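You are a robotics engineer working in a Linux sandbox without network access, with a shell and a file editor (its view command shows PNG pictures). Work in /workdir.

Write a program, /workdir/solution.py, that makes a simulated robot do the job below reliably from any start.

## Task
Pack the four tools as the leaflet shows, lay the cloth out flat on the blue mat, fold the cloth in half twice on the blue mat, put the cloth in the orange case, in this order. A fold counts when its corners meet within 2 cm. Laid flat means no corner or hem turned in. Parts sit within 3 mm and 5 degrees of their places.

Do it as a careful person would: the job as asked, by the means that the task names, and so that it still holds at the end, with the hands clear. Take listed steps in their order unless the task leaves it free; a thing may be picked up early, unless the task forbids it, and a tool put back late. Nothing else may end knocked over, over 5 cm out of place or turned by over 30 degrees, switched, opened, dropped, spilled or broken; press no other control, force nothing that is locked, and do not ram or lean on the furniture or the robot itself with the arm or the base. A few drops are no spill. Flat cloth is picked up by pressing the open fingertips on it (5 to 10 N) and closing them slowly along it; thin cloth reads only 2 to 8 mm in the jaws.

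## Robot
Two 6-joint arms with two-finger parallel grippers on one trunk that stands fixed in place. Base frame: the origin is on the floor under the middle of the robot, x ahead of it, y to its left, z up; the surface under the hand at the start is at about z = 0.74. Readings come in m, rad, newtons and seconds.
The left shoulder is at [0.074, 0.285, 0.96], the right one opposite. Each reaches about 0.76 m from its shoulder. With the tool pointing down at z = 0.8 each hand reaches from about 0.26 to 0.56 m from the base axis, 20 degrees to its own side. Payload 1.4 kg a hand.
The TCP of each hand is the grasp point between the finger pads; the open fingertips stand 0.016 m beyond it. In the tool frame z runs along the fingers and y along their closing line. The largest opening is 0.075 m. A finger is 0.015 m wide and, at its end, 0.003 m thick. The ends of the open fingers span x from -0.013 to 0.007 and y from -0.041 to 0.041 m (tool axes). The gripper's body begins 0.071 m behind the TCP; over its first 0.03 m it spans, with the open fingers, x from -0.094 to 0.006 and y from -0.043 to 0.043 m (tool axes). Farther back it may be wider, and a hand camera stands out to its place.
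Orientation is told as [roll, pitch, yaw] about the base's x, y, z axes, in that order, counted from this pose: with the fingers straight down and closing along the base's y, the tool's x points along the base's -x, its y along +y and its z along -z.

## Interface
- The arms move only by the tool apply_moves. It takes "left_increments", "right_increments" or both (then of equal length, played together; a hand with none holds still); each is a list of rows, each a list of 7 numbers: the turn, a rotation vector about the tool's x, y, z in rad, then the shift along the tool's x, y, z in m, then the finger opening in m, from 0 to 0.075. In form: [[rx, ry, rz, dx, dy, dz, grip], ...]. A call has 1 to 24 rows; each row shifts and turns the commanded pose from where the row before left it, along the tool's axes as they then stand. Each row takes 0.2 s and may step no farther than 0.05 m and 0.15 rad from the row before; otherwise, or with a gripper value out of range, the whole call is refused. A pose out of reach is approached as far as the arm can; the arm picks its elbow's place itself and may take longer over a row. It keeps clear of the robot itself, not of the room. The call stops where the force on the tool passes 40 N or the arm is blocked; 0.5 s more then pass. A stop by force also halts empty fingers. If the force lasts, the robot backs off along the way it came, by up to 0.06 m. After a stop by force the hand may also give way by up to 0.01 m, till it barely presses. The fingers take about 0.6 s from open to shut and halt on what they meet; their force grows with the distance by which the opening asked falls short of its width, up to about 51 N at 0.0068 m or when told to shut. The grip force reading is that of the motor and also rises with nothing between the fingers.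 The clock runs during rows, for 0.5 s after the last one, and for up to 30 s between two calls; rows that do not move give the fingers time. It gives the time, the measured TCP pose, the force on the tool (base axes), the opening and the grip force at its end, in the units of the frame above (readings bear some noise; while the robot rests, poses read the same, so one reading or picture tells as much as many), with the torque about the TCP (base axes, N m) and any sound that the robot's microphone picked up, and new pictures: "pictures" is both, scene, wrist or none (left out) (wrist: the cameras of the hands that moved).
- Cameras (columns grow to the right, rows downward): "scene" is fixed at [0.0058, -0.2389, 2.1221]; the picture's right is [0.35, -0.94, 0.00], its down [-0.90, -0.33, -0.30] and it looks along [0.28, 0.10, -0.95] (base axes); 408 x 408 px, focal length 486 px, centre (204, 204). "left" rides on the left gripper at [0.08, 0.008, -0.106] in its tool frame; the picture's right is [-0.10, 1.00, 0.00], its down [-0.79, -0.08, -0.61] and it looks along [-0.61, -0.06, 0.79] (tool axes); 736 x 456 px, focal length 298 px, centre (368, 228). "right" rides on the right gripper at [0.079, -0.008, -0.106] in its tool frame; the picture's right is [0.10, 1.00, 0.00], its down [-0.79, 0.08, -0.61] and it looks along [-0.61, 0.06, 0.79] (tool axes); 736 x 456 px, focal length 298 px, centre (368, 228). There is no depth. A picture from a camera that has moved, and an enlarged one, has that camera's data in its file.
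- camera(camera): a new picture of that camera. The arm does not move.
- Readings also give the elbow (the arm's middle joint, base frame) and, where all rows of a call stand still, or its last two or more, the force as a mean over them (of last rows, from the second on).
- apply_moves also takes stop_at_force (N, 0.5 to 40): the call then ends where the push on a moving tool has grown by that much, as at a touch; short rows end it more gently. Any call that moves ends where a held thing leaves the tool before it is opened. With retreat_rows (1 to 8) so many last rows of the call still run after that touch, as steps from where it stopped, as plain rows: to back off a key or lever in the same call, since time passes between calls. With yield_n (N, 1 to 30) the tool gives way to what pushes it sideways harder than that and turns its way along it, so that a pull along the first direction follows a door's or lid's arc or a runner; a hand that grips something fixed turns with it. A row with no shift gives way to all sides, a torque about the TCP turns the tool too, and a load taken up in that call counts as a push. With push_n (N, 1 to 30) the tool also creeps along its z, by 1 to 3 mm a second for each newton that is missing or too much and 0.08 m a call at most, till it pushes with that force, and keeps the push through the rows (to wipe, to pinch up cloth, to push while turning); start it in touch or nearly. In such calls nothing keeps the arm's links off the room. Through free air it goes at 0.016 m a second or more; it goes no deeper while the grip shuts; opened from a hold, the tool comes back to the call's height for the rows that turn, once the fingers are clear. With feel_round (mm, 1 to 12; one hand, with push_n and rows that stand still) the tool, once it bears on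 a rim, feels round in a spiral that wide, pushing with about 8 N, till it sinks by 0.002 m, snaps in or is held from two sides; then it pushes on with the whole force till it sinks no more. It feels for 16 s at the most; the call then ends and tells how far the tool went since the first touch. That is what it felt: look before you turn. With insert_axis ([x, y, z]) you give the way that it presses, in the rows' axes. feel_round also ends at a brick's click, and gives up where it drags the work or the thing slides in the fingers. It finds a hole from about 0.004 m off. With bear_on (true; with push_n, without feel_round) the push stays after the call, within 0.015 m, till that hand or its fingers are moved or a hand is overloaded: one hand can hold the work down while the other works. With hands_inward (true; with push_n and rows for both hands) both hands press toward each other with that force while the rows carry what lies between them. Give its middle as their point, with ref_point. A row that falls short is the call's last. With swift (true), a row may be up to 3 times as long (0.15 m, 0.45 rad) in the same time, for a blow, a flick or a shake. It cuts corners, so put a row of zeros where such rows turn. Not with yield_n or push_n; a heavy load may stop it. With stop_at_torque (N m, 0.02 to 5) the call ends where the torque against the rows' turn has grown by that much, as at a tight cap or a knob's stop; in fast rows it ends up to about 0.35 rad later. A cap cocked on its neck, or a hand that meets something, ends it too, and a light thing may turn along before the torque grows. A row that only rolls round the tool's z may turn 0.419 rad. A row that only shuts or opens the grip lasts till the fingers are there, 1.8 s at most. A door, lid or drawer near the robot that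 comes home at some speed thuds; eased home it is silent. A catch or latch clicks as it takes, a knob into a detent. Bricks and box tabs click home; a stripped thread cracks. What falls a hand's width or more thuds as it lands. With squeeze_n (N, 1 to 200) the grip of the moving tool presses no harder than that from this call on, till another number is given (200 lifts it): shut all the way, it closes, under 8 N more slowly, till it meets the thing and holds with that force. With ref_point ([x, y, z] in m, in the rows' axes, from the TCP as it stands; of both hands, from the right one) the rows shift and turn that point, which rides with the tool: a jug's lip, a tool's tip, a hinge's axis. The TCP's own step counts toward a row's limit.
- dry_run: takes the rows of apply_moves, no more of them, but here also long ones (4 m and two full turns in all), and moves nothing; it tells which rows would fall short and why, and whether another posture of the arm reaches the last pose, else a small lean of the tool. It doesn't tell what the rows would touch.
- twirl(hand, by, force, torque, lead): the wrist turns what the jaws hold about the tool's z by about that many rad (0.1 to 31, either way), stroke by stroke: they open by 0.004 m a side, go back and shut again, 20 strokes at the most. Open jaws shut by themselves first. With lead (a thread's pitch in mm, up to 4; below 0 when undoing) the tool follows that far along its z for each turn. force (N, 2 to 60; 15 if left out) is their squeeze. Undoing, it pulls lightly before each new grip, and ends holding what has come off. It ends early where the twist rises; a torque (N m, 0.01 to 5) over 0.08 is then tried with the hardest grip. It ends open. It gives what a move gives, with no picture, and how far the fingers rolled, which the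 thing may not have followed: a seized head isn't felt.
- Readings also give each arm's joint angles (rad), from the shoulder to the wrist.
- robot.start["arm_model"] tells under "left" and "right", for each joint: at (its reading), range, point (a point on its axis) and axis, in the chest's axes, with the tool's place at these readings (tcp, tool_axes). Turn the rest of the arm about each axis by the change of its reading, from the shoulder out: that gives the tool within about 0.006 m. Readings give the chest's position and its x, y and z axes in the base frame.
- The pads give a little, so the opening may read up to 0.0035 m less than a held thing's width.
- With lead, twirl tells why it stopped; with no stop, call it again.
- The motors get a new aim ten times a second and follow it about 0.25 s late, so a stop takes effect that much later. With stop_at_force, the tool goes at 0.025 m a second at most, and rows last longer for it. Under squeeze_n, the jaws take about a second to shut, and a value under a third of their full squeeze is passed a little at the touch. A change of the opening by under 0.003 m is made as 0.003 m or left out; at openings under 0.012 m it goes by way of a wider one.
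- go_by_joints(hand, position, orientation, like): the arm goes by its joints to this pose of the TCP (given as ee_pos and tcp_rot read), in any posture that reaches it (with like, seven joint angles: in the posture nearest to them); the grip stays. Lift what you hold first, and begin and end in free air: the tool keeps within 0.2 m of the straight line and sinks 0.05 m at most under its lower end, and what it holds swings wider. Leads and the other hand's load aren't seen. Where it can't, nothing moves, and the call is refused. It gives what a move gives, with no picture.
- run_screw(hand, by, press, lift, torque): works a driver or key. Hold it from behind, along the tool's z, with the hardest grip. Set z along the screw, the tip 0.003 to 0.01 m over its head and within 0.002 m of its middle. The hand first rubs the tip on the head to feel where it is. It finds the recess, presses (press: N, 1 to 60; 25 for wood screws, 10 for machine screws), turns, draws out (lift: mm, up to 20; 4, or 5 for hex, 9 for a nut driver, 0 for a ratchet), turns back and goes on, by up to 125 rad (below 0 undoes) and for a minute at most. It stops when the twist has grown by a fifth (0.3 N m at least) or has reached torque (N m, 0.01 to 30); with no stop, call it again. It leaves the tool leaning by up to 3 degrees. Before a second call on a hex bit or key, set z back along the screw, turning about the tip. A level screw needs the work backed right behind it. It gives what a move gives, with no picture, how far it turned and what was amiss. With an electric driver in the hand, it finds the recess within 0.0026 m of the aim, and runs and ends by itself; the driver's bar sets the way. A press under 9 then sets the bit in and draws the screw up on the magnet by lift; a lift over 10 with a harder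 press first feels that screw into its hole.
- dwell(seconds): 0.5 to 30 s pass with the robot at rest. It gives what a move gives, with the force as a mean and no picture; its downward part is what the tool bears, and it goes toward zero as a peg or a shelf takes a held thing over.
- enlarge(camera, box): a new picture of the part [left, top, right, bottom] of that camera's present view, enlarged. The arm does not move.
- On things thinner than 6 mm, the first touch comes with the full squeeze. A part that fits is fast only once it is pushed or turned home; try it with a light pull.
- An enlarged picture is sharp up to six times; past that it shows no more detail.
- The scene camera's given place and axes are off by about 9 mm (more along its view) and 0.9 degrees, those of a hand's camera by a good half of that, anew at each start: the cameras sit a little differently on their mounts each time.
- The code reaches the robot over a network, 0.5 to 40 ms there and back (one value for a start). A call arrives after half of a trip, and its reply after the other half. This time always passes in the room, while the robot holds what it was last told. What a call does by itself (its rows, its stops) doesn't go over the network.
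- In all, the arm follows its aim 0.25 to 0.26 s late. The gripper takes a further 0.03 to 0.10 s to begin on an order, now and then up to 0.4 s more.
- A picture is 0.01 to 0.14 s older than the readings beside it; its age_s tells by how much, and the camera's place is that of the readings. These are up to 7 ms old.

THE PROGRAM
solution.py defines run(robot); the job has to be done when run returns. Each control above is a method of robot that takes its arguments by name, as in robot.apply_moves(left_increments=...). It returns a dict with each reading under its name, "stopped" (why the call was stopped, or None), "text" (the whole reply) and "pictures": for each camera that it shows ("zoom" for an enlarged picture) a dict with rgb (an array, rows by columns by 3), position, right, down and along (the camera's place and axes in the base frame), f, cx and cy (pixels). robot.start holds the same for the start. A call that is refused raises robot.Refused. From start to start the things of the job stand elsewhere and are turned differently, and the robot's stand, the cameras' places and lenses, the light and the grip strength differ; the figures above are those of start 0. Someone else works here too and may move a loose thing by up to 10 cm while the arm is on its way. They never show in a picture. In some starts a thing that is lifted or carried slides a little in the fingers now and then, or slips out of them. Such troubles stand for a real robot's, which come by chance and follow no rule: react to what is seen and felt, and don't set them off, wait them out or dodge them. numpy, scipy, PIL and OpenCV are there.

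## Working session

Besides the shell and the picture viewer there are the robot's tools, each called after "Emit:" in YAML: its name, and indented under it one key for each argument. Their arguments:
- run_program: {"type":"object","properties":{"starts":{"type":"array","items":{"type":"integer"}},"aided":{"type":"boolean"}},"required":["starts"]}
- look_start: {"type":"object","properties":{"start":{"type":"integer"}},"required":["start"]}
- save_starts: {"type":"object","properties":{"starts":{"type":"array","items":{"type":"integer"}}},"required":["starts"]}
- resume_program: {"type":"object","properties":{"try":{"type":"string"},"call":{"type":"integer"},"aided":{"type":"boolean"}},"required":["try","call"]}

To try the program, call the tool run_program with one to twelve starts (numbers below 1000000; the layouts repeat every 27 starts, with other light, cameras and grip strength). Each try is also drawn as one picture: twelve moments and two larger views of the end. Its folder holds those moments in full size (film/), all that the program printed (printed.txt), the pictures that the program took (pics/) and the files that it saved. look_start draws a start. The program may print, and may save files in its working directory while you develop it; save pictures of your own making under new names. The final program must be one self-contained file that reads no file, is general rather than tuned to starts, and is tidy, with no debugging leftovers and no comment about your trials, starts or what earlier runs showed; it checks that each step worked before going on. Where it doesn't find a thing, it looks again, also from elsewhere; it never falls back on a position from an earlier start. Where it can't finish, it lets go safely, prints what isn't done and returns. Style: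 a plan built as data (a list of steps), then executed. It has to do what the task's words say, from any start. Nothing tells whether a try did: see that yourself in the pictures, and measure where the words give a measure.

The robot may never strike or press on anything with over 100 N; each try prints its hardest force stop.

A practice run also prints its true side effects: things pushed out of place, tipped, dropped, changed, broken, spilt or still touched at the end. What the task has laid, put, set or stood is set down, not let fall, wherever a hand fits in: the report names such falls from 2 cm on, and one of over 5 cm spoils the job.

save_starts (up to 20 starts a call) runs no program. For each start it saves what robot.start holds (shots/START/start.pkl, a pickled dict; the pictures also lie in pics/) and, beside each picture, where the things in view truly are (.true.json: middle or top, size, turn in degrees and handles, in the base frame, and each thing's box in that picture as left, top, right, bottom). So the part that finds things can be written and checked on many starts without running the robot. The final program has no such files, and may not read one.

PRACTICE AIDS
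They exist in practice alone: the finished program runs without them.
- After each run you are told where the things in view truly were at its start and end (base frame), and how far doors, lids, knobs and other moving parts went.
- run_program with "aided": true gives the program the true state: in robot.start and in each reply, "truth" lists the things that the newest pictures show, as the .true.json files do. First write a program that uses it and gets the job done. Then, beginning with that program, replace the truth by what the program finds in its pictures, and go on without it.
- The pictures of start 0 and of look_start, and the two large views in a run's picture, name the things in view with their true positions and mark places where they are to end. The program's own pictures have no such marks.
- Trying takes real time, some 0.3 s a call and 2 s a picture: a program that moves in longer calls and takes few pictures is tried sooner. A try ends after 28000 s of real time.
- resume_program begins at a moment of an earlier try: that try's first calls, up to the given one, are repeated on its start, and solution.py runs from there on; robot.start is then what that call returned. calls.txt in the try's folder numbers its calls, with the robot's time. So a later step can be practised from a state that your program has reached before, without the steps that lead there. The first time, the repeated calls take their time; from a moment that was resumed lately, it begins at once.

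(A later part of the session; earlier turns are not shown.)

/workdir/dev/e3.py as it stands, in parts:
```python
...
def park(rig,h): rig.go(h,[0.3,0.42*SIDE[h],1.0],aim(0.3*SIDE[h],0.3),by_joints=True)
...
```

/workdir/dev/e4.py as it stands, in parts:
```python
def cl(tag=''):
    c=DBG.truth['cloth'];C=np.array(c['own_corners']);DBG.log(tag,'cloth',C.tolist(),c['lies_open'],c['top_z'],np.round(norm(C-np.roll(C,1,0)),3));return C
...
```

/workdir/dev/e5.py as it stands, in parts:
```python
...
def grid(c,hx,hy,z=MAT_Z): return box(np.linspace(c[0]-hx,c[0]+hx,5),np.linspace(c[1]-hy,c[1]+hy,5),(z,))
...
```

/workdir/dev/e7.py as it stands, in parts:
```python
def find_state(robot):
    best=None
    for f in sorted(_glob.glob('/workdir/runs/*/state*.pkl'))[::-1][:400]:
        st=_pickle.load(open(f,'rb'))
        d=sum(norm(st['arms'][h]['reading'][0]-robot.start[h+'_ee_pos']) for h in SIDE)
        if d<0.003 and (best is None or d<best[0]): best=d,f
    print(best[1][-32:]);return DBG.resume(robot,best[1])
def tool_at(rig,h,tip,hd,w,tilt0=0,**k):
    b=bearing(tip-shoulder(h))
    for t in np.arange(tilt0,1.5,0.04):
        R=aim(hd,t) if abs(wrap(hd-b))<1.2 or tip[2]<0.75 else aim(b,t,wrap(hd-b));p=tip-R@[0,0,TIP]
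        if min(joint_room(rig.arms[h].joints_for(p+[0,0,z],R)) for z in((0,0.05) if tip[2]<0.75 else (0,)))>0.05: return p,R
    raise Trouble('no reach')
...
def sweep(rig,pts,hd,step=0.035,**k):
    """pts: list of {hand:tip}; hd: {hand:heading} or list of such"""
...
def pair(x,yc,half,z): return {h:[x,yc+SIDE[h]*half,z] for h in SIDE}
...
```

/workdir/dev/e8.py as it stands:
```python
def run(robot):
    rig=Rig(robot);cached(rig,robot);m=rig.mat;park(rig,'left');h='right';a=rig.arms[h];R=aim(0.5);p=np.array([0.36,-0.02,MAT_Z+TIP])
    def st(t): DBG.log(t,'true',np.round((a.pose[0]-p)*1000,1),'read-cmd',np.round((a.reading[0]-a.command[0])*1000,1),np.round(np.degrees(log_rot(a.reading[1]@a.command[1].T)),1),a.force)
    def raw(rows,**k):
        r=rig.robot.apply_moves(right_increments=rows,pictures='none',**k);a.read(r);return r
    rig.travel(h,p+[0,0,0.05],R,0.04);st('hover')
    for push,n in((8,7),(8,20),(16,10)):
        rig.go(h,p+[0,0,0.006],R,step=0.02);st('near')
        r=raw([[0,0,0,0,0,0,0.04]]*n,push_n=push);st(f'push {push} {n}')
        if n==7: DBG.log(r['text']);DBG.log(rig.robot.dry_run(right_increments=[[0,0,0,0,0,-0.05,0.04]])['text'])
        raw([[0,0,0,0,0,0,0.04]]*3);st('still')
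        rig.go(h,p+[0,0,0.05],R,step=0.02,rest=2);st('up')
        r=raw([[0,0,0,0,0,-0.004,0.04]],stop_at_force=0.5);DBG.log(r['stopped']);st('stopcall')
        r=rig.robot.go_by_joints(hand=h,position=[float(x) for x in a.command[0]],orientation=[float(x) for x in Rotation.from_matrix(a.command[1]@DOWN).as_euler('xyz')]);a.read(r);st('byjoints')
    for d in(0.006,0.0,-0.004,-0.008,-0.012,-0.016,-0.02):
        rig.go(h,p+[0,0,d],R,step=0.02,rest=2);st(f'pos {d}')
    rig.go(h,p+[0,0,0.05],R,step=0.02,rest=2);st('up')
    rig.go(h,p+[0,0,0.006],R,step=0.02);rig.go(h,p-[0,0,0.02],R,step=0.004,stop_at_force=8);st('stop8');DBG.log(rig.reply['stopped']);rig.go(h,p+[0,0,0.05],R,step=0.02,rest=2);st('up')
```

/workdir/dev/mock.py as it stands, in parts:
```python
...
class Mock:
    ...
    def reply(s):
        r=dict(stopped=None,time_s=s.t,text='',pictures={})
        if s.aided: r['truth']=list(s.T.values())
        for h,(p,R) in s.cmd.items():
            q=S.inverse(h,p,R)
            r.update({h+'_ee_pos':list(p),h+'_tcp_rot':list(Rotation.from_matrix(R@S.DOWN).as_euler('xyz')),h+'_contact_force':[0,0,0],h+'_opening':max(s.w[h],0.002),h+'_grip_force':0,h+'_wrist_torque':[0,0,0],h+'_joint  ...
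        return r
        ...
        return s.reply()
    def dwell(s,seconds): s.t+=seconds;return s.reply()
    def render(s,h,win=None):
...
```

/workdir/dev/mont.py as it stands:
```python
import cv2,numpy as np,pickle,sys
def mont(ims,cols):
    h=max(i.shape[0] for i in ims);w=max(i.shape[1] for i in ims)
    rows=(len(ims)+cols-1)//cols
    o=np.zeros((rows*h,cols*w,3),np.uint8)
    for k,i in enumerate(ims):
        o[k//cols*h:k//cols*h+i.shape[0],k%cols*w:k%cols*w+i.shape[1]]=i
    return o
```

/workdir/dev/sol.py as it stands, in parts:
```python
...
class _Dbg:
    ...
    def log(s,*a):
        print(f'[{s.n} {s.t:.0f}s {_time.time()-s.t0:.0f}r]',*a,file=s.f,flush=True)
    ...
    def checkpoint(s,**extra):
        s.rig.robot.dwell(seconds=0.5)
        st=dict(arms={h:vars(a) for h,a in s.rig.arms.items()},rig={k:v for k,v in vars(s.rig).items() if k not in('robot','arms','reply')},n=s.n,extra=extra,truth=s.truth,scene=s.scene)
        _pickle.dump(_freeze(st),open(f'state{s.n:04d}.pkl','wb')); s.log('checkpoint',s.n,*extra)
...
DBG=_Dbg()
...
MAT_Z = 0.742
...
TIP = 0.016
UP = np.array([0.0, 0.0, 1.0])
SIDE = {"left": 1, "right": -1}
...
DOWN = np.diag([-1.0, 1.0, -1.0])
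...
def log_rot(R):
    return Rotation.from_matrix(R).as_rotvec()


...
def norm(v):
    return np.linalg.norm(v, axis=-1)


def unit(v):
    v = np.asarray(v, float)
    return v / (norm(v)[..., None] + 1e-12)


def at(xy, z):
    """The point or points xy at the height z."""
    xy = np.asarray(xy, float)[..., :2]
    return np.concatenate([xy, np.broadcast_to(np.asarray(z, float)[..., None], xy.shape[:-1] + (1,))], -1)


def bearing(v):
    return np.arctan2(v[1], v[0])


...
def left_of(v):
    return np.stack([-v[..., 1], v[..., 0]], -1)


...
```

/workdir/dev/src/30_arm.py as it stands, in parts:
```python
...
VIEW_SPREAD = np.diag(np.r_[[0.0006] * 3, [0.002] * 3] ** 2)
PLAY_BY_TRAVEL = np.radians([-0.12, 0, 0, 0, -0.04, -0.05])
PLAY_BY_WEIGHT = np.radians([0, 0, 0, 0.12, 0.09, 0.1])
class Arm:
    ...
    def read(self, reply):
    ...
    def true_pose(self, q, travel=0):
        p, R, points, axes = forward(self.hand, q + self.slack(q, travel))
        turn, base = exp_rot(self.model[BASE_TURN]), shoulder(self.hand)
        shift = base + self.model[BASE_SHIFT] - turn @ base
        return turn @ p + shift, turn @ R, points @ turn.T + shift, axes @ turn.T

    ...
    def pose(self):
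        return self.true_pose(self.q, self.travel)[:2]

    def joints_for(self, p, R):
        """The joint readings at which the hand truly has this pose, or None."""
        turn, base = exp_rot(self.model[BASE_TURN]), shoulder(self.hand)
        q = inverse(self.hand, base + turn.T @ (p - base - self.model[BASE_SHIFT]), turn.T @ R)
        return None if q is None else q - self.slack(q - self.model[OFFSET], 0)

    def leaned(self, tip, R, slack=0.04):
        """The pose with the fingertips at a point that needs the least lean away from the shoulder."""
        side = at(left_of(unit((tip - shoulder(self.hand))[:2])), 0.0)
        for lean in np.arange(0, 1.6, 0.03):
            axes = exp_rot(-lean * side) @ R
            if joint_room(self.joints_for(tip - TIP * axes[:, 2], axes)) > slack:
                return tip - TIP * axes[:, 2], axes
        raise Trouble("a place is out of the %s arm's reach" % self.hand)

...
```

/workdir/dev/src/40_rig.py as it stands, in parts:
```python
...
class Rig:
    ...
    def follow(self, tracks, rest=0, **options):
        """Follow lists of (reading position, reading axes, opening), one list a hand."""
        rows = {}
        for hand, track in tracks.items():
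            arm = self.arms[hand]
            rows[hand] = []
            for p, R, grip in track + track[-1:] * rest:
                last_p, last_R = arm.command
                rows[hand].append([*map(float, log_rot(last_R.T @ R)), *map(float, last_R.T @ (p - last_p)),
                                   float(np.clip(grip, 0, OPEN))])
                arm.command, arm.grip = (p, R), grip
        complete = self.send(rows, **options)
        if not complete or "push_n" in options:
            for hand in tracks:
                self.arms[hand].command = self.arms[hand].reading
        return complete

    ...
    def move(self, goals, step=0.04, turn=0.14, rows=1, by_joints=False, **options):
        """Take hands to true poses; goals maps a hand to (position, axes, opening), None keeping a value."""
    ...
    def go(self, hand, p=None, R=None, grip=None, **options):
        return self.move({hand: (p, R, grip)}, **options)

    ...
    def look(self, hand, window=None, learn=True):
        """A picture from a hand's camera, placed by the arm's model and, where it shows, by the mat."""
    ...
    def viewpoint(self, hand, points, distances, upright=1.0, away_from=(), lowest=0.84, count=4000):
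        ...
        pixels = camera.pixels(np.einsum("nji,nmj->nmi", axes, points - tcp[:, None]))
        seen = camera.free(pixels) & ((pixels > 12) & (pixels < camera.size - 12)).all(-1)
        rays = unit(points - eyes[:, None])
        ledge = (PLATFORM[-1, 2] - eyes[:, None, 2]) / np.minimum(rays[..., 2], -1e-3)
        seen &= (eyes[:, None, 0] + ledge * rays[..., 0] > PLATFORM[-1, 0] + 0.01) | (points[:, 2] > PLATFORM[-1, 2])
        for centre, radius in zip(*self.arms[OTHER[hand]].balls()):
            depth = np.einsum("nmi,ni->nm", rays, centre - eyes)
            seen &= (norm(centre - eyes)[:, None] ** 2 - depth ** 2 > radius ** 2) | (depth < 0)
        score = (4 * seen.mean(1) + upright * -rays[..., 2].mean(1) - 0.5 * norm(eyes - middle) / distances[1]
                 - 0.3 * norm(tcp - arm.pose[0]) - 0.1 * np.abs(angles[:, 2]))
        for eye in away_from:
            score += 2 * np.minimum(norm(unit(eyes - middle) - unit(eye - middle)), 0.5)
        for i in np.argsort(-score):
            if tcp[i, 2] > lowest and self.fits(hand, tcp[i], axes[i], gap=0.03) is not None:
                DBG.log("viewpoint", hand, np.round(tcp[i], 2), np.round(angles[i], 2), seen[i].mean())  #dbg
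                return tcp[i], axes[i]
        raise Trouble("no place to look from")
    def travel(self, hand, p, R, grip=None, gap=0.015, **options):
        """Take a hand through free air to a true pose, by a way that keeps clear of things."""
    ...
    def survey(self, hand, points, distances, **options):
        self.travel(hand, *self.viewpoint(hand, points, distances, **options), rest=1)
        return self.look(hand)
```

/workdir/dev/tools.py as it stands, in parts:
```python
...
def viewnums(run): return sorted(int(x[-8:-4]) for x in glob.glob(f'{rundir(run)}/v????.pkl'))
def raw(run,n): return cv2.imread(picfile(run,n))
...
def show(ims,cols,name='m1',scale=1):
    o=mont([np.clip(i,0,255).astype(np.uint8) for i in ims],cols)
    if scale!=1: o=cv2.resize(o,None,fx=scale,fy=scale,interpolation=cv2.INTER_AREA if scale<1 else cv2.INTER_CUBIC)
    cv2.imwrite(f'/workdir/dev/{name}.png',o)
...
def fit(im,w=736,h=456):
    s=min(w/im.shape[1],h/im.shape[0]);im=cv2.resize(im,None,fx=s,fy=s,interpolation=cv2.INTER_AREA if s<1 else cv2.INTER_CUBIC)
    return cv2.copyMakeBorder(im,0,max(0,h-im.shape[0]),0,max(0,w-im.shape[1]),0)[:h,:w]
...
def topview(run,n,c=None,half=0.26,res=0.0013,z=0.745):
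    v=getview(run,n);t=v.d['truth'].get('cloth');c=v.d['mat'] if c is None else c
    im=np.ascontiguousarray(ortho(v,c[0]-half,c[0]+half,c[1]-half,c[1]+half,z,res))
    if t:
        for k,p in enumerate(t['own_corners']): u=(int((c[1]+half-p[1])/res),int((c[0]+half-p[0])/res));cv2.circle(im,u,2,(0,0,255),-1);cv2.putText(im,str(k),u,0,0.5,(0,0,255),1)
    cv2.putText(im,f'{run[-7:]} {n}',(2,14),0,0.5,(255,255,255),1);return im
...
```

```bash
cd /workdir/dev; sed -i 's/^def run(robot):/def run8(robot):/' e8.py; python - <<'E'
p='/workdir/dev/src/30_arm.py';s=open(p).read()
s=s.replace('''PLAY_BY_TRAVEL =''','''STIFFNESS = np.array([80, 80, 80, 12, 12, 12.0])
PLAY_BY_TRAVEL =''',1)
s=s.replace('''    def leaned(self''','''    def pressing(self, p, R, newtons):
        """The pose to aim at so that the soft arm, held up at (p, R), presses down with its fingertips."""
        q = self.joints_for(p, R)
        _, _, points, axes = self.true_pose(q)
        torque = np.cross(axes, p + TIP * R[:, 2] - points) @ (-newtons * UP)
        return self.true_pose(q + torque / STIFFNESS)[:2]

    def leaned(self''')
open(p,'w').write(s)
p='/workdir/dev/src/40_rig.py';s=open(p).read()
s=s.replace('if not complete or "push_n" in options:','if not complete:')
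s=s.replace('''        score = (4 * seen.mean(1) + upright * -rays[..., 2].mean(1) - 0.5''','''        score = (4 * seen.mean(1) + 2 * upright * -rays[..., 2].mean(1) - 0.5''')
open(p,'w').write(s)
E
cat > e9.py <<'E'
def resync(rig):
    for h,a in rig.arms.items():
        p,R=a.reading;r=rig.robot.go_by_joints(hand=h,position=[float(x) for x in p],orientation=[float(x) for x in Rotation.from_matrix(R@DOWN).as_euler('xyz')]);a.command=(p,R);a.read(r)
def pinches(rig,goals,w=0.04,push=8,close=6,lift=0.04,look=False,**k):
    P={h:tool_at(rig,h,at(xy,MAT_Z),hd,w) for h,(xy,hd) in goals.items()}
    for h,(p,R) in P.items():
        a=rig.arms[h]
        if norm(a.pose[0]-p)>0.12 or norm(log_rot(a.pose[1].T@R))>0.3: rig.travel(h,p+[0,0,0.05],R,w)
        else: rig.go(h,p+[0,0,0.04],R,w)
    rig.move({h:(p+[0,0,0.002],R,w) for h,(p,R) in P.items()},step=0.015);f0={h:rig.arms[h].force for h in P}
    rig.move({h:(*rig.arms[h].pressing(p,R,push),w) for h,(p,R) in P.items()},step=0.01,rest=2)
    def st(h):
        a=rig.arms[h];return np.round((a.pose[0]-P[h][0])*1000,1),np.round(np.degrees(log_rot(P[h][1].T@a.pose[1])),1),np.round(a.force-f0[h],1)
    s0={h:st(h) for h in P}
    for h in P:
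        if look: rig.look(h,learn=False)
    if not rig.move({h:(None,None,0) for h in P},rows=close,rest=1,**k): rig.move({h:(None,None,0) for h in P},rest=2)
    for h,(p,R) in P.items():
        DBG.log('pinch',h,w,push,close,k,'tilt',round(np.degrees(np.arccos(-R[2,2]))),*s0[h],'->',st(h)[0],rig.arms[h].opening)
        if look: rig.look(h,learn=False)
    rig.move({h:(p+[0,0,lift],R,0) for h,(p,R) in P.items()},step=0.025);DBG.log('lifted',[rig.arms[h].opening for h in P]);cl()
    return P
def put_back(rig,h,p,R,w):
    rig.go(h,*rig.arms[h].pressing(p,R,2),step=0.02);rig.go(h,grip=w,rows=3);rig.go(h,p+[0,0,0.04],R)
def run(robot):
    rig,_=find_state(robot);DBG.n-=1;resync(rig);m=rig.mat;C=cl();park(rig,'right')
    far=sorted(C,key=lambda c:-c[0])[:2];l,r=sorted(far,key=lambda c:-c[1]);u=unit(l[:2]-r[:2]);n=-left_of(u);hd=bearing(n)
    pinches(rig,{'left':(l[:2]-0.012*n-0.028*u,hd),'right':(r[:2]-0.012*n+0.028*u,hd)},look=True)
    half=(norm(l-r)-0.056)/2;H={h:0 for h in SIDE};DBG.log('half',half)
    sweep(rig,[pair(0.5,m[1],half,0.86),pair(0.42,m[1],half,1.0),pair(0.36,m[1],half,1.08),pair(0.3,m[1],half,1.07)],H,rest=3);cl('hang')
    x1=m[0]+0.135;x0=min(x1-0.33,0.3)
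    sweep(rig,[pair(x0+(x1-x0)*np.sin(a)*(0.8+0.2*a/1.57),m[1],half,MAT_Z+0.004+0.29*np.cos(a)) for a in(0.2,0.5,0.9,1.25,1.57)],H);cl('laid');rig.look('left');rig.look('right')
    rig.move({h:(*a.leaned(a.tip+[0,0.02*SIDE[h],0],a.pose[1]),0.04) for h,a in rig.arms.items()},rows=4,rest=1)
    rig.move({h:(*a.leaned(a.tip+[0,0,0.07],a.pose[1]),None) for h,a in rig.arms.items()});C=cl('released');park(rig,'left')
    rig.survey('right',grid(m,0.17,0.17),(0.3,0.55));DBG.checkpoint()
    c=C.mean(0);spots=[c[:2]+[dx,dy] for dx in(-0.1,-0.03) for dy in(-0.1,-0.03,0.04)]
    trials=[dict(w=0.036,push=8),dict(w=0.024,push=8),dict(w=0.016,push=8),dict(w=0.024,push=4),dict(w=0.024,push=13),dict(w=0.03,push=8,close=1),dict(w=0.024,push=1.5),dict(w=0.03,push=8,close=1,squeeze_n=6)]
    for i,t in enumerate(trials):
        p,R=pinches(rig,{'right':(spots[i%6],0.5)},lift=0.025,**t)['right'];put_back(rig,'right',p,R,t['w'])
    rig.survey('right',grid(m,0.17,0.17),(0.3,0.55))
E
python build.py e3.py e4.py e5.py e6.py e7.py e9.py; cat >> mock.py <<'E'
E
python - <<'E'
p='/workdir/dev/mock.py';s=open(p).read()
s=s.replace("    def dwell(","""    def go_by_joints(s,hand,position,orientation):
        s.cmd[hand]=(np.array(position),Rotation.from_euler('xyz',orientation).as_matrix()@S.DOWN);return s.reply()
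    def dwell(""")
open(p,'w').write(s)
E
python mock.py 012_start21:75 2>&1 | tail -8; grep viewp /tmp/mock/dbg.txt
```

```text
r/runs/012_start21/state0075.pkl
012_start21:75 sim 109 cpu 1
[94 28s 0r] viewpoint right [ 0.48 -0.28  0.99] [ 1.28 -0.6   0.01] 1.0
[161 107s 1r] viewpoint right [ 0.26 -0.1   1.03] [ 0.32 -0.28 -0.48] 0.92
```

Emit:
resume_program:
  try: "012_start21"
  call: 74
  aided: true

```text
start 21: the program ran to its end; ended at 258 s after 90 calls; force stops 0; side effects: none; picture: runs/015_start21/film.png
truly, at the start (base frame, m): screen spray middle [0.677, -0.191, 0.793], turned -82.0 degrees; module puller middle [0.771, -0.362, 0.772], turned -9.0 degrees; dusting brush middle [0.511, -0.464, 0.785], turned 25.0 degrees; pocket torch middle [0.724, -0.267, 0.782], turned -36.0 degrees; cloth middle [0.405, 0.409, 0.759], its own corners [[0.278, 0.442, 0.745], [0.349, 0.39, 0.741], [0.469, 0.353, 0.741], [0.425, 0.484, 0.752]], 26% lying open; blue mat top [0.46, 0.06, 0.742], turned -90.0 degrees; orange case top [0.388, -0.275, 0.744], turned -90.0 degrees; service case middle [0.425, -0.275, 0.758], turned -90.0 degrees; brush holder middle [0.62, -0.245, 0.749], turned -90.0 degrees
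truly, at the end (base frame, m): screen spray middle [0.677, -0.191, 0.793], turned -82.0 degrees; module puller middle [0.771, -0.362, 0.772], turned -9.0 degrees; dusting brush middle [0.511, -0.464, 0.785], turned 25.0 degrees; pocket torch middle [0.724, -0.267, 0.782], turned -36.0 degrees; cloth middle [0.407, 0.16, 0.751], its own corners [[0.344, 0.269, 0.742], [0.596, 0.204, 0.743], [0.374, 0.17, 0.743], [0.307, 0.058, 0.746]], 36% lying open; blue mat top [0.46, 0.06, 0.742], turned -90.0 degrees; orange case top [0.388, -0.275, 0.744], turned -90.0 degrees; scrap tray middle [0.48, 0.645, 0.755], turned -90.0 degrees; service case middle [0.425, -0.275, 0.758], turned -90.0 degrees
r/runs/012_start21/state0075.pkl
```

```bash
cd /workdir/dev; python -c "
from tools import *
r='015_start21';log(r,skip='register|travel|viewp|settle|r.  cloth');ns=viewnums(r);print(ns)
show([fit(raw(r,n),552,342) for n in ns[:-2]]+[fit(topview(r,n),552,342) for n in ns[-2:]],3)"
```

```text
84 pinch left .04 8 6 {} tilt 5 [-.3 1.4 1.7] [ . -.1 -. ] [-.7 1.2 7.2] -> [-.4 -.2 1.7] .0019
85 pinch right .04 8 6 {} tilt 23 [-1.1 -1.6 1.3] [.1 .5 . ] [-1.7 -.2 7.8] -> [-.2 -1.4 1.7] .0
87 lifted [.0019 .0]
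87 half .12474243025433371
88 hang cloth [[.29 .263 .814] [.318 .191 1.06] [.354 .211 .811] [.303 .061 .75]] .21 1.085 [.212 .258 .252 .17 ]
89 laid cloth [[.356 .275 .741] [.61 .193 .745] [.375 .17 .749] [.303 .061 .75]] .36 .79 [.221 .267 .236 .131]
93 released cloth [[.356 .275 .741] [.602 .205 .743] [.375 .17 .749] [.303 .061 .75]] .37 .783 [.221 .256 .23 .131]
97 checkpoint 97
101 pinch right .036 8 6 {} tilt 0 [ .6 -1.3 .4] [-.3 -.1 -.1] [1.7 .3 8.4] -> [-1.2 3.1 .2] .0
102 lifted [.0]
109 pinch right .024 8 6 {} tilt 9 [ 1.6 -3. . ] [ .3 .1 -. ] [-1.7 -2. 9.2] -> [ 1.7 -3.1 -.3] .0019
110 lifted [.0019]
117 pinch right .016 8 6 {} tilt 25 [-.9 -4.1 -.7] [ .3 .8 -.1] [.8 4.7 8.3] -> [-1.5 -3.5 -.7] .0
118 lifted [.0]
125 pinch right .024 4 6 {} tilt 5 [-.4 .9 .1] [ .2 -.1 -.1] [3.9 3.9 3.4] -> [-1.2 2.4 -.4] .0
126 lifted [.0]
133 !! STOP 4 (right hand): the held thing left the tool
134 pinch right .024 13 6 {} tilt 18 [-.7 -2.7 -.6] [ .2 .4 -. ] [-.3 -.8 12.6] -> [ .9 -. 1.9] .0
135 lifted [.0]
142 pinch right .03 8 1 {} tilt 34 [-1.4 -2.4 1.2] [-. .1 -.2] [-.1 .6 9.4] -> [-.7 -1.8 1.4] .0016
143 !! STOP 4 (right hand): the held thing left the tool
143 lifted [.0]
150 pinch right .024 1.5 6 {} tilt 0 [-.6 3.1 1.6] [-. -.5 -. ] [2.4 4.2 .5] -> [-.9 3.9 .8] .0
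151 lifted [.0]
158 pinch right .03 8 1 {squeeze_n: 6} tilt 9 [ .2 -1.1 . ] [ . .4 -.1] [-2.7 -4.6 6.3] -> [ .6 -2.2 -.1] .0062
159 lifted [.0019]
[82, 83, 85, 86, 90, 91, 96, 164]
```

```bash
cd /workdir; ls; ls dev dev/src runs; wc -l dev/src/*.py dev/*.py
```

```text
dev
pics
runs
shots
solution.py
start0
dev:
an1.py
an2.py
an3.py
build.py
e1.py
e2.py
e3.py
e3b.py
e4.py
e4b.py
e5.py
e6.py
e7.py
e8.py
e9.py
kin0.py
lib0.py
lib1.py
m1.png
m2.png
mock.py
mont.py
poses.pkl
sol.py
src
t1.py
t2.py
t3.py
t4.py
tools.py
views.py

dev/src:
05_dbg.py
10_geometry.py
15_shapes.py
20_vision.py
30_arm.py
40_rig.py

runs:
002_start1
004_start16
005_start16
006_start16
006_start21
006_start3
007_start23
008_start16
008_start2
008_start9
009_start16
009_start9
010_start16
010_start2
010_start21
010_start23
010_start3
010_start9
011_start16
011_start2
011_start21
011_start23
011_start3
011_start9
012_start16
012_start2
012_start21
012_start23
012_start3
012_start9
013_start21
014_start21
015_start21
    60 dev/src/05_dbg.py
   164 dev/src/10_geometry.py
    60 dev/src/15_shapes.py
   200 dev/src/20_vision.py
   131 dev/src/30_arm.py
   223 dev/src/40_rig.py
    75 dev/an1.py
    39 dev/an2.py
    34 dev/an3.py
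    13 dev/build.py
    18 dev/e1.py
    20 dev/e2.py
    21 dev/e3.py
    29 dev/e3b.py
    23 dev/e4.py
    23 dev/e4b.py
    60 dev/e5.py
    76 dev/e6.py
    59 dev/e7.py
    18 dev/e8.py
    40 dev/e9.py
    27 dev/kin0.py
    63 dev/lib0.py
    88 dev/lib1.py
    67 dev/mock.py
     8 dev/mont.py
   839 dev/sol.py
     9 dev/t1.py
    24 dev/t2.py
    13 dev/t3.py
    12 dev/t4.py
    34 dev/tools.py
    43 dev/views.py
  2613 total
```

```bash
cd /workdir/dev; cat src/10_geometry.py src/15_shapes.py src/05_dbg.py
```

```text
"""Pack the service case, spread the cloth, fold it twice and put it in the case."""
import functools

import cv2
import numpy as np
from scipy import ndimage, optimize
from scipy.spatial import cKDTree
from scipy.spatial.transform import Rotation

TABLE_Z = 0.740
MAT_Z = 0.742
MAT_HALF = np.array([0.200, 0.205])
OPEN = 0.075
TIP = 0.016
UP = np.array([0.0, 0.0, 1.0])
SIDE = {"left": 1, "right": -1}
OTHER = {"left": "right", "right": "left"}


class Trouble(Exception):
    """A step did not have the wanted result."""


# ---------------------------------------------------------------- geometry

DOWN = np.diag([-1.0, 1.0, -1.0])


def rot_x(a):
    c, s = np.cos(a), np.sin(a)
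    return np.array([[1, 0, 0], [0, c, -s], [0, s, c]])


def rot_y(a):
    c, s = np.cos(a), np.sin(a)
    return np.array([[c, 0, s], [0, 1, 0], [-s, 0, c]])


def rot_z(a):
    c, s = np.cos(a), np.sin(a)
    return np.array([[c, -s, 0], [s, c, 0], [0, 0, 1]])


def exp_rot(v):
    return cv2.Rodrigues(np.array(v, float))[0]


def log_rot(R):
    return Rotation.from_matrix(R).as_rotvec()


def aim(heading=0.0, tilt=0.0, spin=0.0, bank=0.0):
    """Tool axes with the fingers tilted from the vertical toward a heading."""
    return rot_z(heading) @ rot_y(-tilt) @ rot_x(bank) @ rot_z(spin) @ DOWN


def norm(v):
    return np.linalg.norm(v, axis=-1)


def unit(v):
    v = np.asarray(v, float)
    return v / (norm(v)[..., None] + 1e-12)


def at(xy, z):
    """The point or points xy at the height z."""
    xy = np.asarray(xy, float)[..., :2]
    return np.concatenate([xy, np.broadcast_to(np.asarray(z, float)[..., None], xy.shape[:-1] + (1,))], -1)


def bearing(v):
    return np.arctan2(v[1], v[0])


def along(angle):
    return np.array([np.cos(angle), np.sin(angle)])


def left_of(v):
    return np.stack([-v[..., 1], v[..., 0]], -1)


def wrap(angle, period=2 * np.pi):
    return (angle + period / 2) % period - period / 2


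def place(pose, points):
    """Points of a thing that stands at pose = (x, y, yaw), in the base frame."""
    points = np.asarray(points, float)
    n = points.shape[-1]
    return points @ rot_z(pose[2])[:n, :n].T + np.array([pose[0], pose[1], 0.0])[:n]


def rectangle(half):
    return np.array([[-1, -1], [1, -1], [1, 1], [-1, 1]]) * np.asarray(half)


# -------------------------------------------------------------- kinematics

JOINT_LOW = np.array([-2.583, -1.536, 0.035, -1.536, 0.035, -2.059])
JOINT_HIGH = np.array([3.019, 2.059, 3.054, 1.536, 3.107, 2.059])
UPPER_ARM, FOREARM, WRIST = 0.264, np.array([0.245, 0.0, 0.06]), 0.074
WRIST_TO_TCP = np.array([0.044, 0.0, 0.1663])


def shoulder(hand):
    return np.array([0.06, 0.3 * SIDE[hand], 0.96])


def forward(hand, q):
    """TCP position, tool axes, and a point on and the direction of each joint's axis."""
    s = SIDE[hand]
    R = rot_z(-s * q[0])
    points, axes = [shoulder(hand)], [-s * UP]
    for link, turn in (([0.02, 0, 0], q[1]), ([0, 0, UPPER_ARM], q[2] - np.pi / 2), (FOREARM, q[3] - np.pi / 2)):
        points.append(points[-1] + R @ link)
        axes.append(R[:, 1])
        R = R @ rot_y(turn)
    points += [points[-1] - WRIST * R[:, 2]] * 2
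    axes.append(s * R[:, 0])
    R = R @ rot_x(s * (q[4] - np.pi / 2))
    axes.append(s * R[:, 2])
    R = R @ rot_z(s * q[5]) @ DOWN
    return points[-1] + R @ WRIST_TO_TCP, R, np.array(points), np.array(axes)


def inverse(hand, p, R):
    """Elbow-up joint angles for a tool pose, or None if it is too far."""
    s = SIDE[hand]
    w = p - R @ WRIST_TO_TCP - shoulder(hand)
    heading = bearing(w)
    M = rot_z(-heading) @ R @ DOWN
    pitch = np.arctan2(M[0, 2], M[2, 2])
    x = np.hypot(w[0], w[1]) - 0.02 + WRIST * np.sin(pitch)
    z = w[2] + WRIST * np.cos(pitch)
    fore = norm(FOREARM)
    c = (x * x + z * z - UPPER_ARM ** 2 - fore ** 2) / (2 * UPPER_ARM * fore)
    if abs(c) >= 1:
        return None
    bend = np.arccos(c)
    lift = np.arctan2(x, z) - np.arctan2(fore * np.sin(bend), UPPER_ARM + fore * c)
    elbow = bend + np.arctan2(FOREARM[2], FOREARM[0])
    return np.array([-s * heading, lift, elbow, pitch + np.pi - lift - elbow,
                     np.pi / 2 - s * np.arcsin(np.clip(M[1, 2], -1, 1)), s * np.arctan2(M[1, 0], M[1, 1])])


def joint_room(q):
    """How far a posture is from the nearest joint limit and from the stretched elbow."""
    if q is None:
        return -1.0
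    return min((q - JOINT_LOW).min(), (JOINT_HIGH - q).min(), q[2] - 0.40)


def gravity_torque(hand, q):
    p, R, points, axes = forward(hand, q)
    centres = np.array([points[0], points[1:3].mean(0), points[2:4].mean(0), points[4],
                        points[4] + 0.03 * R[:, 2], p + R @ [-0.035, 0, -0.1]])
    weights = -9.81 * np.array([0, 1.2, 1.0, 0.45, 0.4, 0.7])
    total = np.cumsum(weights[::-1])[::-1]
    lever = np.cumsum((centres * weights[:, None])[::-1], 0)[::-1] - points * total[:, None]
    return lever[:, 1] * axes[:, 0] - lever[:, 0] * axes[:, 1]


# ------------------------------------------------------------------ shapes

def box(xs, ys, zs):
    return np.array([[x, y, z] for x in xs for y in ys for z in zs], float)


# Cross-sections of a finger: z, least x, greatest x, thickness.
FINGER = ((0.016, -0.007, 0.008, 0.003), (0.0, -0.013, 0.008, 0.006), (-0.02, -0.030, 0.008, 0.012),
          (-0.036, -0.055, 0.008, 0.019), (-0.048, -0.094, 0.008, 0.024), (-0.064, -0.094, 0.008, 0.028))
HAND_BODY = [box((-0.094, 0.004), (-0.045, 0.045), (-0.058, -0.075)),
             box((-0.090, 0.000), (-0.043, 0.043), (-0.075, -0.098)),
             box((-0.075, -0.013), (-0.031, 0.031), (-0.098, -0.200))]
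HAND_CAMERA = [box((-0.020, 0.080), (-0.012, 0.012), (-0.115, -0.130)),
               box((0.070, 0.104), (-0.022, 0.022), (-0.103, -0.138))]
PLATFORM = box((-0.155, 0.155), (-0.47, 0.47), (0.79, 0.865))
LATTICE = np.array([np.einsum("i,j,k->ijk", [1 - a, a], [1 - b, b], [1 - c, c]).ravel()
                    for a, b, c in box(np.linspace(0, 1, 4), (0, 0.5, 1), (0, 0.5, 1))])


def finger_solids(opening):
    solids = []
    for side in (-1, 1):
        rings = [box((low, high), (side * opening / 2, side * (opening / 2 + thick)), (z,))
                 for z, low, high, thick in FINGER]
        solids += [np.stack(pair, 1).reshape(8, 3) for pair in zip(rings, rings[1:])]
    return solids


@functools.lru_cache(maxsize=None)
def hand_points(opening_mm):
    return np.vstack([LATTICE @ solid for solid in finger_solids(opening_mm / 1000) + HAND_BODY + HAND_CAMERA])


def link_balls(p, R, joints):
    """Centres and radii of balls that cover an arm from its shoulder to its fingertips."""
    hand = np.array([[0, 0, 0, 0.02], [-0.012, 0, -0.03, 0.035], [-0.02, 0, -0.07, 0.05], [-0.07, 0, -0.07, 0.05],
                     [-0.044, 0, -0.125, 0.04], [0.03, 0, -0.122, 0.02], [0.087, 0, -0.12, 0.028]])
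    links = np.vstack([np.linspace(a, b, n) for a, b, n in zip(joints[1:4], joints[2:5], (6, 6, 2))])
    return np.vstack([hand[:, :3] @ R.T + p, links]), np.r_[hand[:, 3], [0.055] * len(links)]


class Block:
    """An upright obstacle: a box at pose (x, y, yaw), rounded by radius; its -x face may lean back."""

    def __init__(self, pose, half, top, bottom=TABLE_Z, radius=0.0, lean=0.0):
        self.pose, self.half, self.top, self.bottom = np.array(pose, float), np.array(half, float), top, bottom
        self.radius, self.lean = radius, lean

    def distance(self, points):
        local = (points[..., :2] - self.pose[:2]) @ rot_z(self.pose[2])[:2, :2]
        z = points[..., 2]
        beyond = np.abs(local) - self.half
        if self.lean:
            face = (-self.half[0] - local[..., 0]) * np.cos(self.lean) + (z - self.bottom) * np.sin(self.lean)
            beyond[..., 0] = np.maximum(beyond[..., 0], face)
        flat = norm(np.maximum(beyond, 0)) + np.minimum(beyond.max(-1), 0) - self.radius
        rise = np.maximum(z - self.top, self.bottom - z)
        return np.hypot(np.maximum(flat, 0), np.maximum(rise, 0)) + np.minimum(np.maximum(flat, rise), 0)


import pickle as _pickle, time as _time, json as _json
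def _freeze(o):
    if isinstance(o,dict): return {k:_freeze(v) for k,v in o.items()}
    if type(o) in(list,tuple): return type(o)(_freeze(v) for v in o)
    if globals().get(type(o).__name__) is type(o) and hasattr(o,'__dict__'): return {'__cls__':type(o).__name__,**_freeze(vars(o))}
    return o
def _thaw(o):
    if isinstance(o,dict):
        d={k:_thaw(v) for k,v in o.items()}
        if '__cls__' in d:
            c=globals()[d.pop('__cls__')];x=c.__new__(c);vars(x).update(d);return x
        return d
    if type(o) in(list,tuple): return type(o)(_thaw(v) for v in o)
    return o
class _Proxy:
    def __init__(s,r): s._r=r; s.start=r.start; s.Refused=r.Refused
    def __getattr__(s,n):
        f=getattr(s._r,n)
        def g(**k):
            t=_time.time(); r=f(**k); DBG.n+=1; DBG.real+=_time.time()-t
            if r.get('truth'):
                for x in r['truth']: DBG.truth[x['name']]=x
            if 'time_s' in r: DBG.t=r['time_s']
            odd=[f'{a}: {r[a]}' for a in r if 'out of reach' in a or 'sound' in a or 'heard' in a]
            if r.get('stopped'): odd.append('STOP '+r['stopped'])
            if odd and n!='dry_run': DBG.log('!!',*odd)
            return r
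        return g
class _Dbg:
    f=None;n=0;t=0;real=0;truth={};k=0;t0=_time.time()
    def start(s,rig):
        s.rig=rig; s.raw=rig.robot; s.scene=getattr(s,'scene',None) or rig.robot.start['pictures']['scene']; rig.robot=_Proxy(rig.robot); s.f=open('dbg.txt','w')
        for x in rig.robot.start.get('truth') or []: s.truth[x['name']]=x
    def log(s,*a):
        print(f'[{s.n} {s.t:.0f}s {_time.time()-s.t0:.0f}r]',*a,file=s.f,flush=True)
    def view(s,hand,v,pic):
        a=s.rig.arms.get(hand)
        d=dict(hand=hand,n=s.n,p=v.p,R=v.R,f=v.f,centre=v.centre,gain=v.gain,mat=s.rig.mat,truth=dict(s.truth))
        if a: d.update(pose=a.pose,lens=a.lens(),opening=a.opening,q=a.q,model=a.model,poses={h:(b.pose,b.opening) for h,b in s.rig.arms.items()})
        _pickle.dump(d,open(f'v{s.n:04d}.pkl','wb')); v.n=s.n
    def image(s,name,im):
        cv2.imwrite(f'd{s.n:04d}_{name}.jpg',np.clip(im,0,255).astype(np.uint8)[...,::-1] if im.ndim==3 else np.clip(im,0,255).astype(np.uint8),[cv2.IMWRITE_JPEG_QUALITY,90])
    def dump(s,name,obj): _pickle.dump(_freeze(obj),open(f'{name}{s.n:04d}.pkl','wb'))
    def checkpoint(s,**extra):
        s.rig.robot.dwell(seconds=0.5)
        st=dict(arms={h:vars(a) for h,a in s.rig.arms.items()},rig={k:v for k,v in vars(s.rig).items() if k not in('robot','arms','reply')},n=s.n,extra=extra,truth=s.truth,scene=s.scene)
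        _pickle.dump(_freeze(st),open(f'state{s.n:04d}.pkl','wb')); s.log('checkpoint',s.n,*extra)
    def resume(s,robot,path):
        st=_thaw(_pickle.load(open(path,'rb')));rig=Rig.__new__(Rig);vars(rig).update(st['rig']);rig.robot=robot;rig.reply=robot.start;rig.arms={}
        for h,d in st['arms'].items(): rig.arms[h]=Arm.__new__(Arm);vars(rig.arms[h]).update(d)
        s.truth=st['truth'];s.n=st['n'];s.scene=st['scene'];s.start(rig)
        return rig,st['extra']
DBG=_Dbg()

def _guard(f):
    def run(robot):
        try: f(robot)
        except Exception as e:
            import traceback;DBG.log(traceback.format_exc());print('EXC',repr(e)[:100],[x.lineno for x in traceback.extract_tb(e.__traceback__)])
    return run
```

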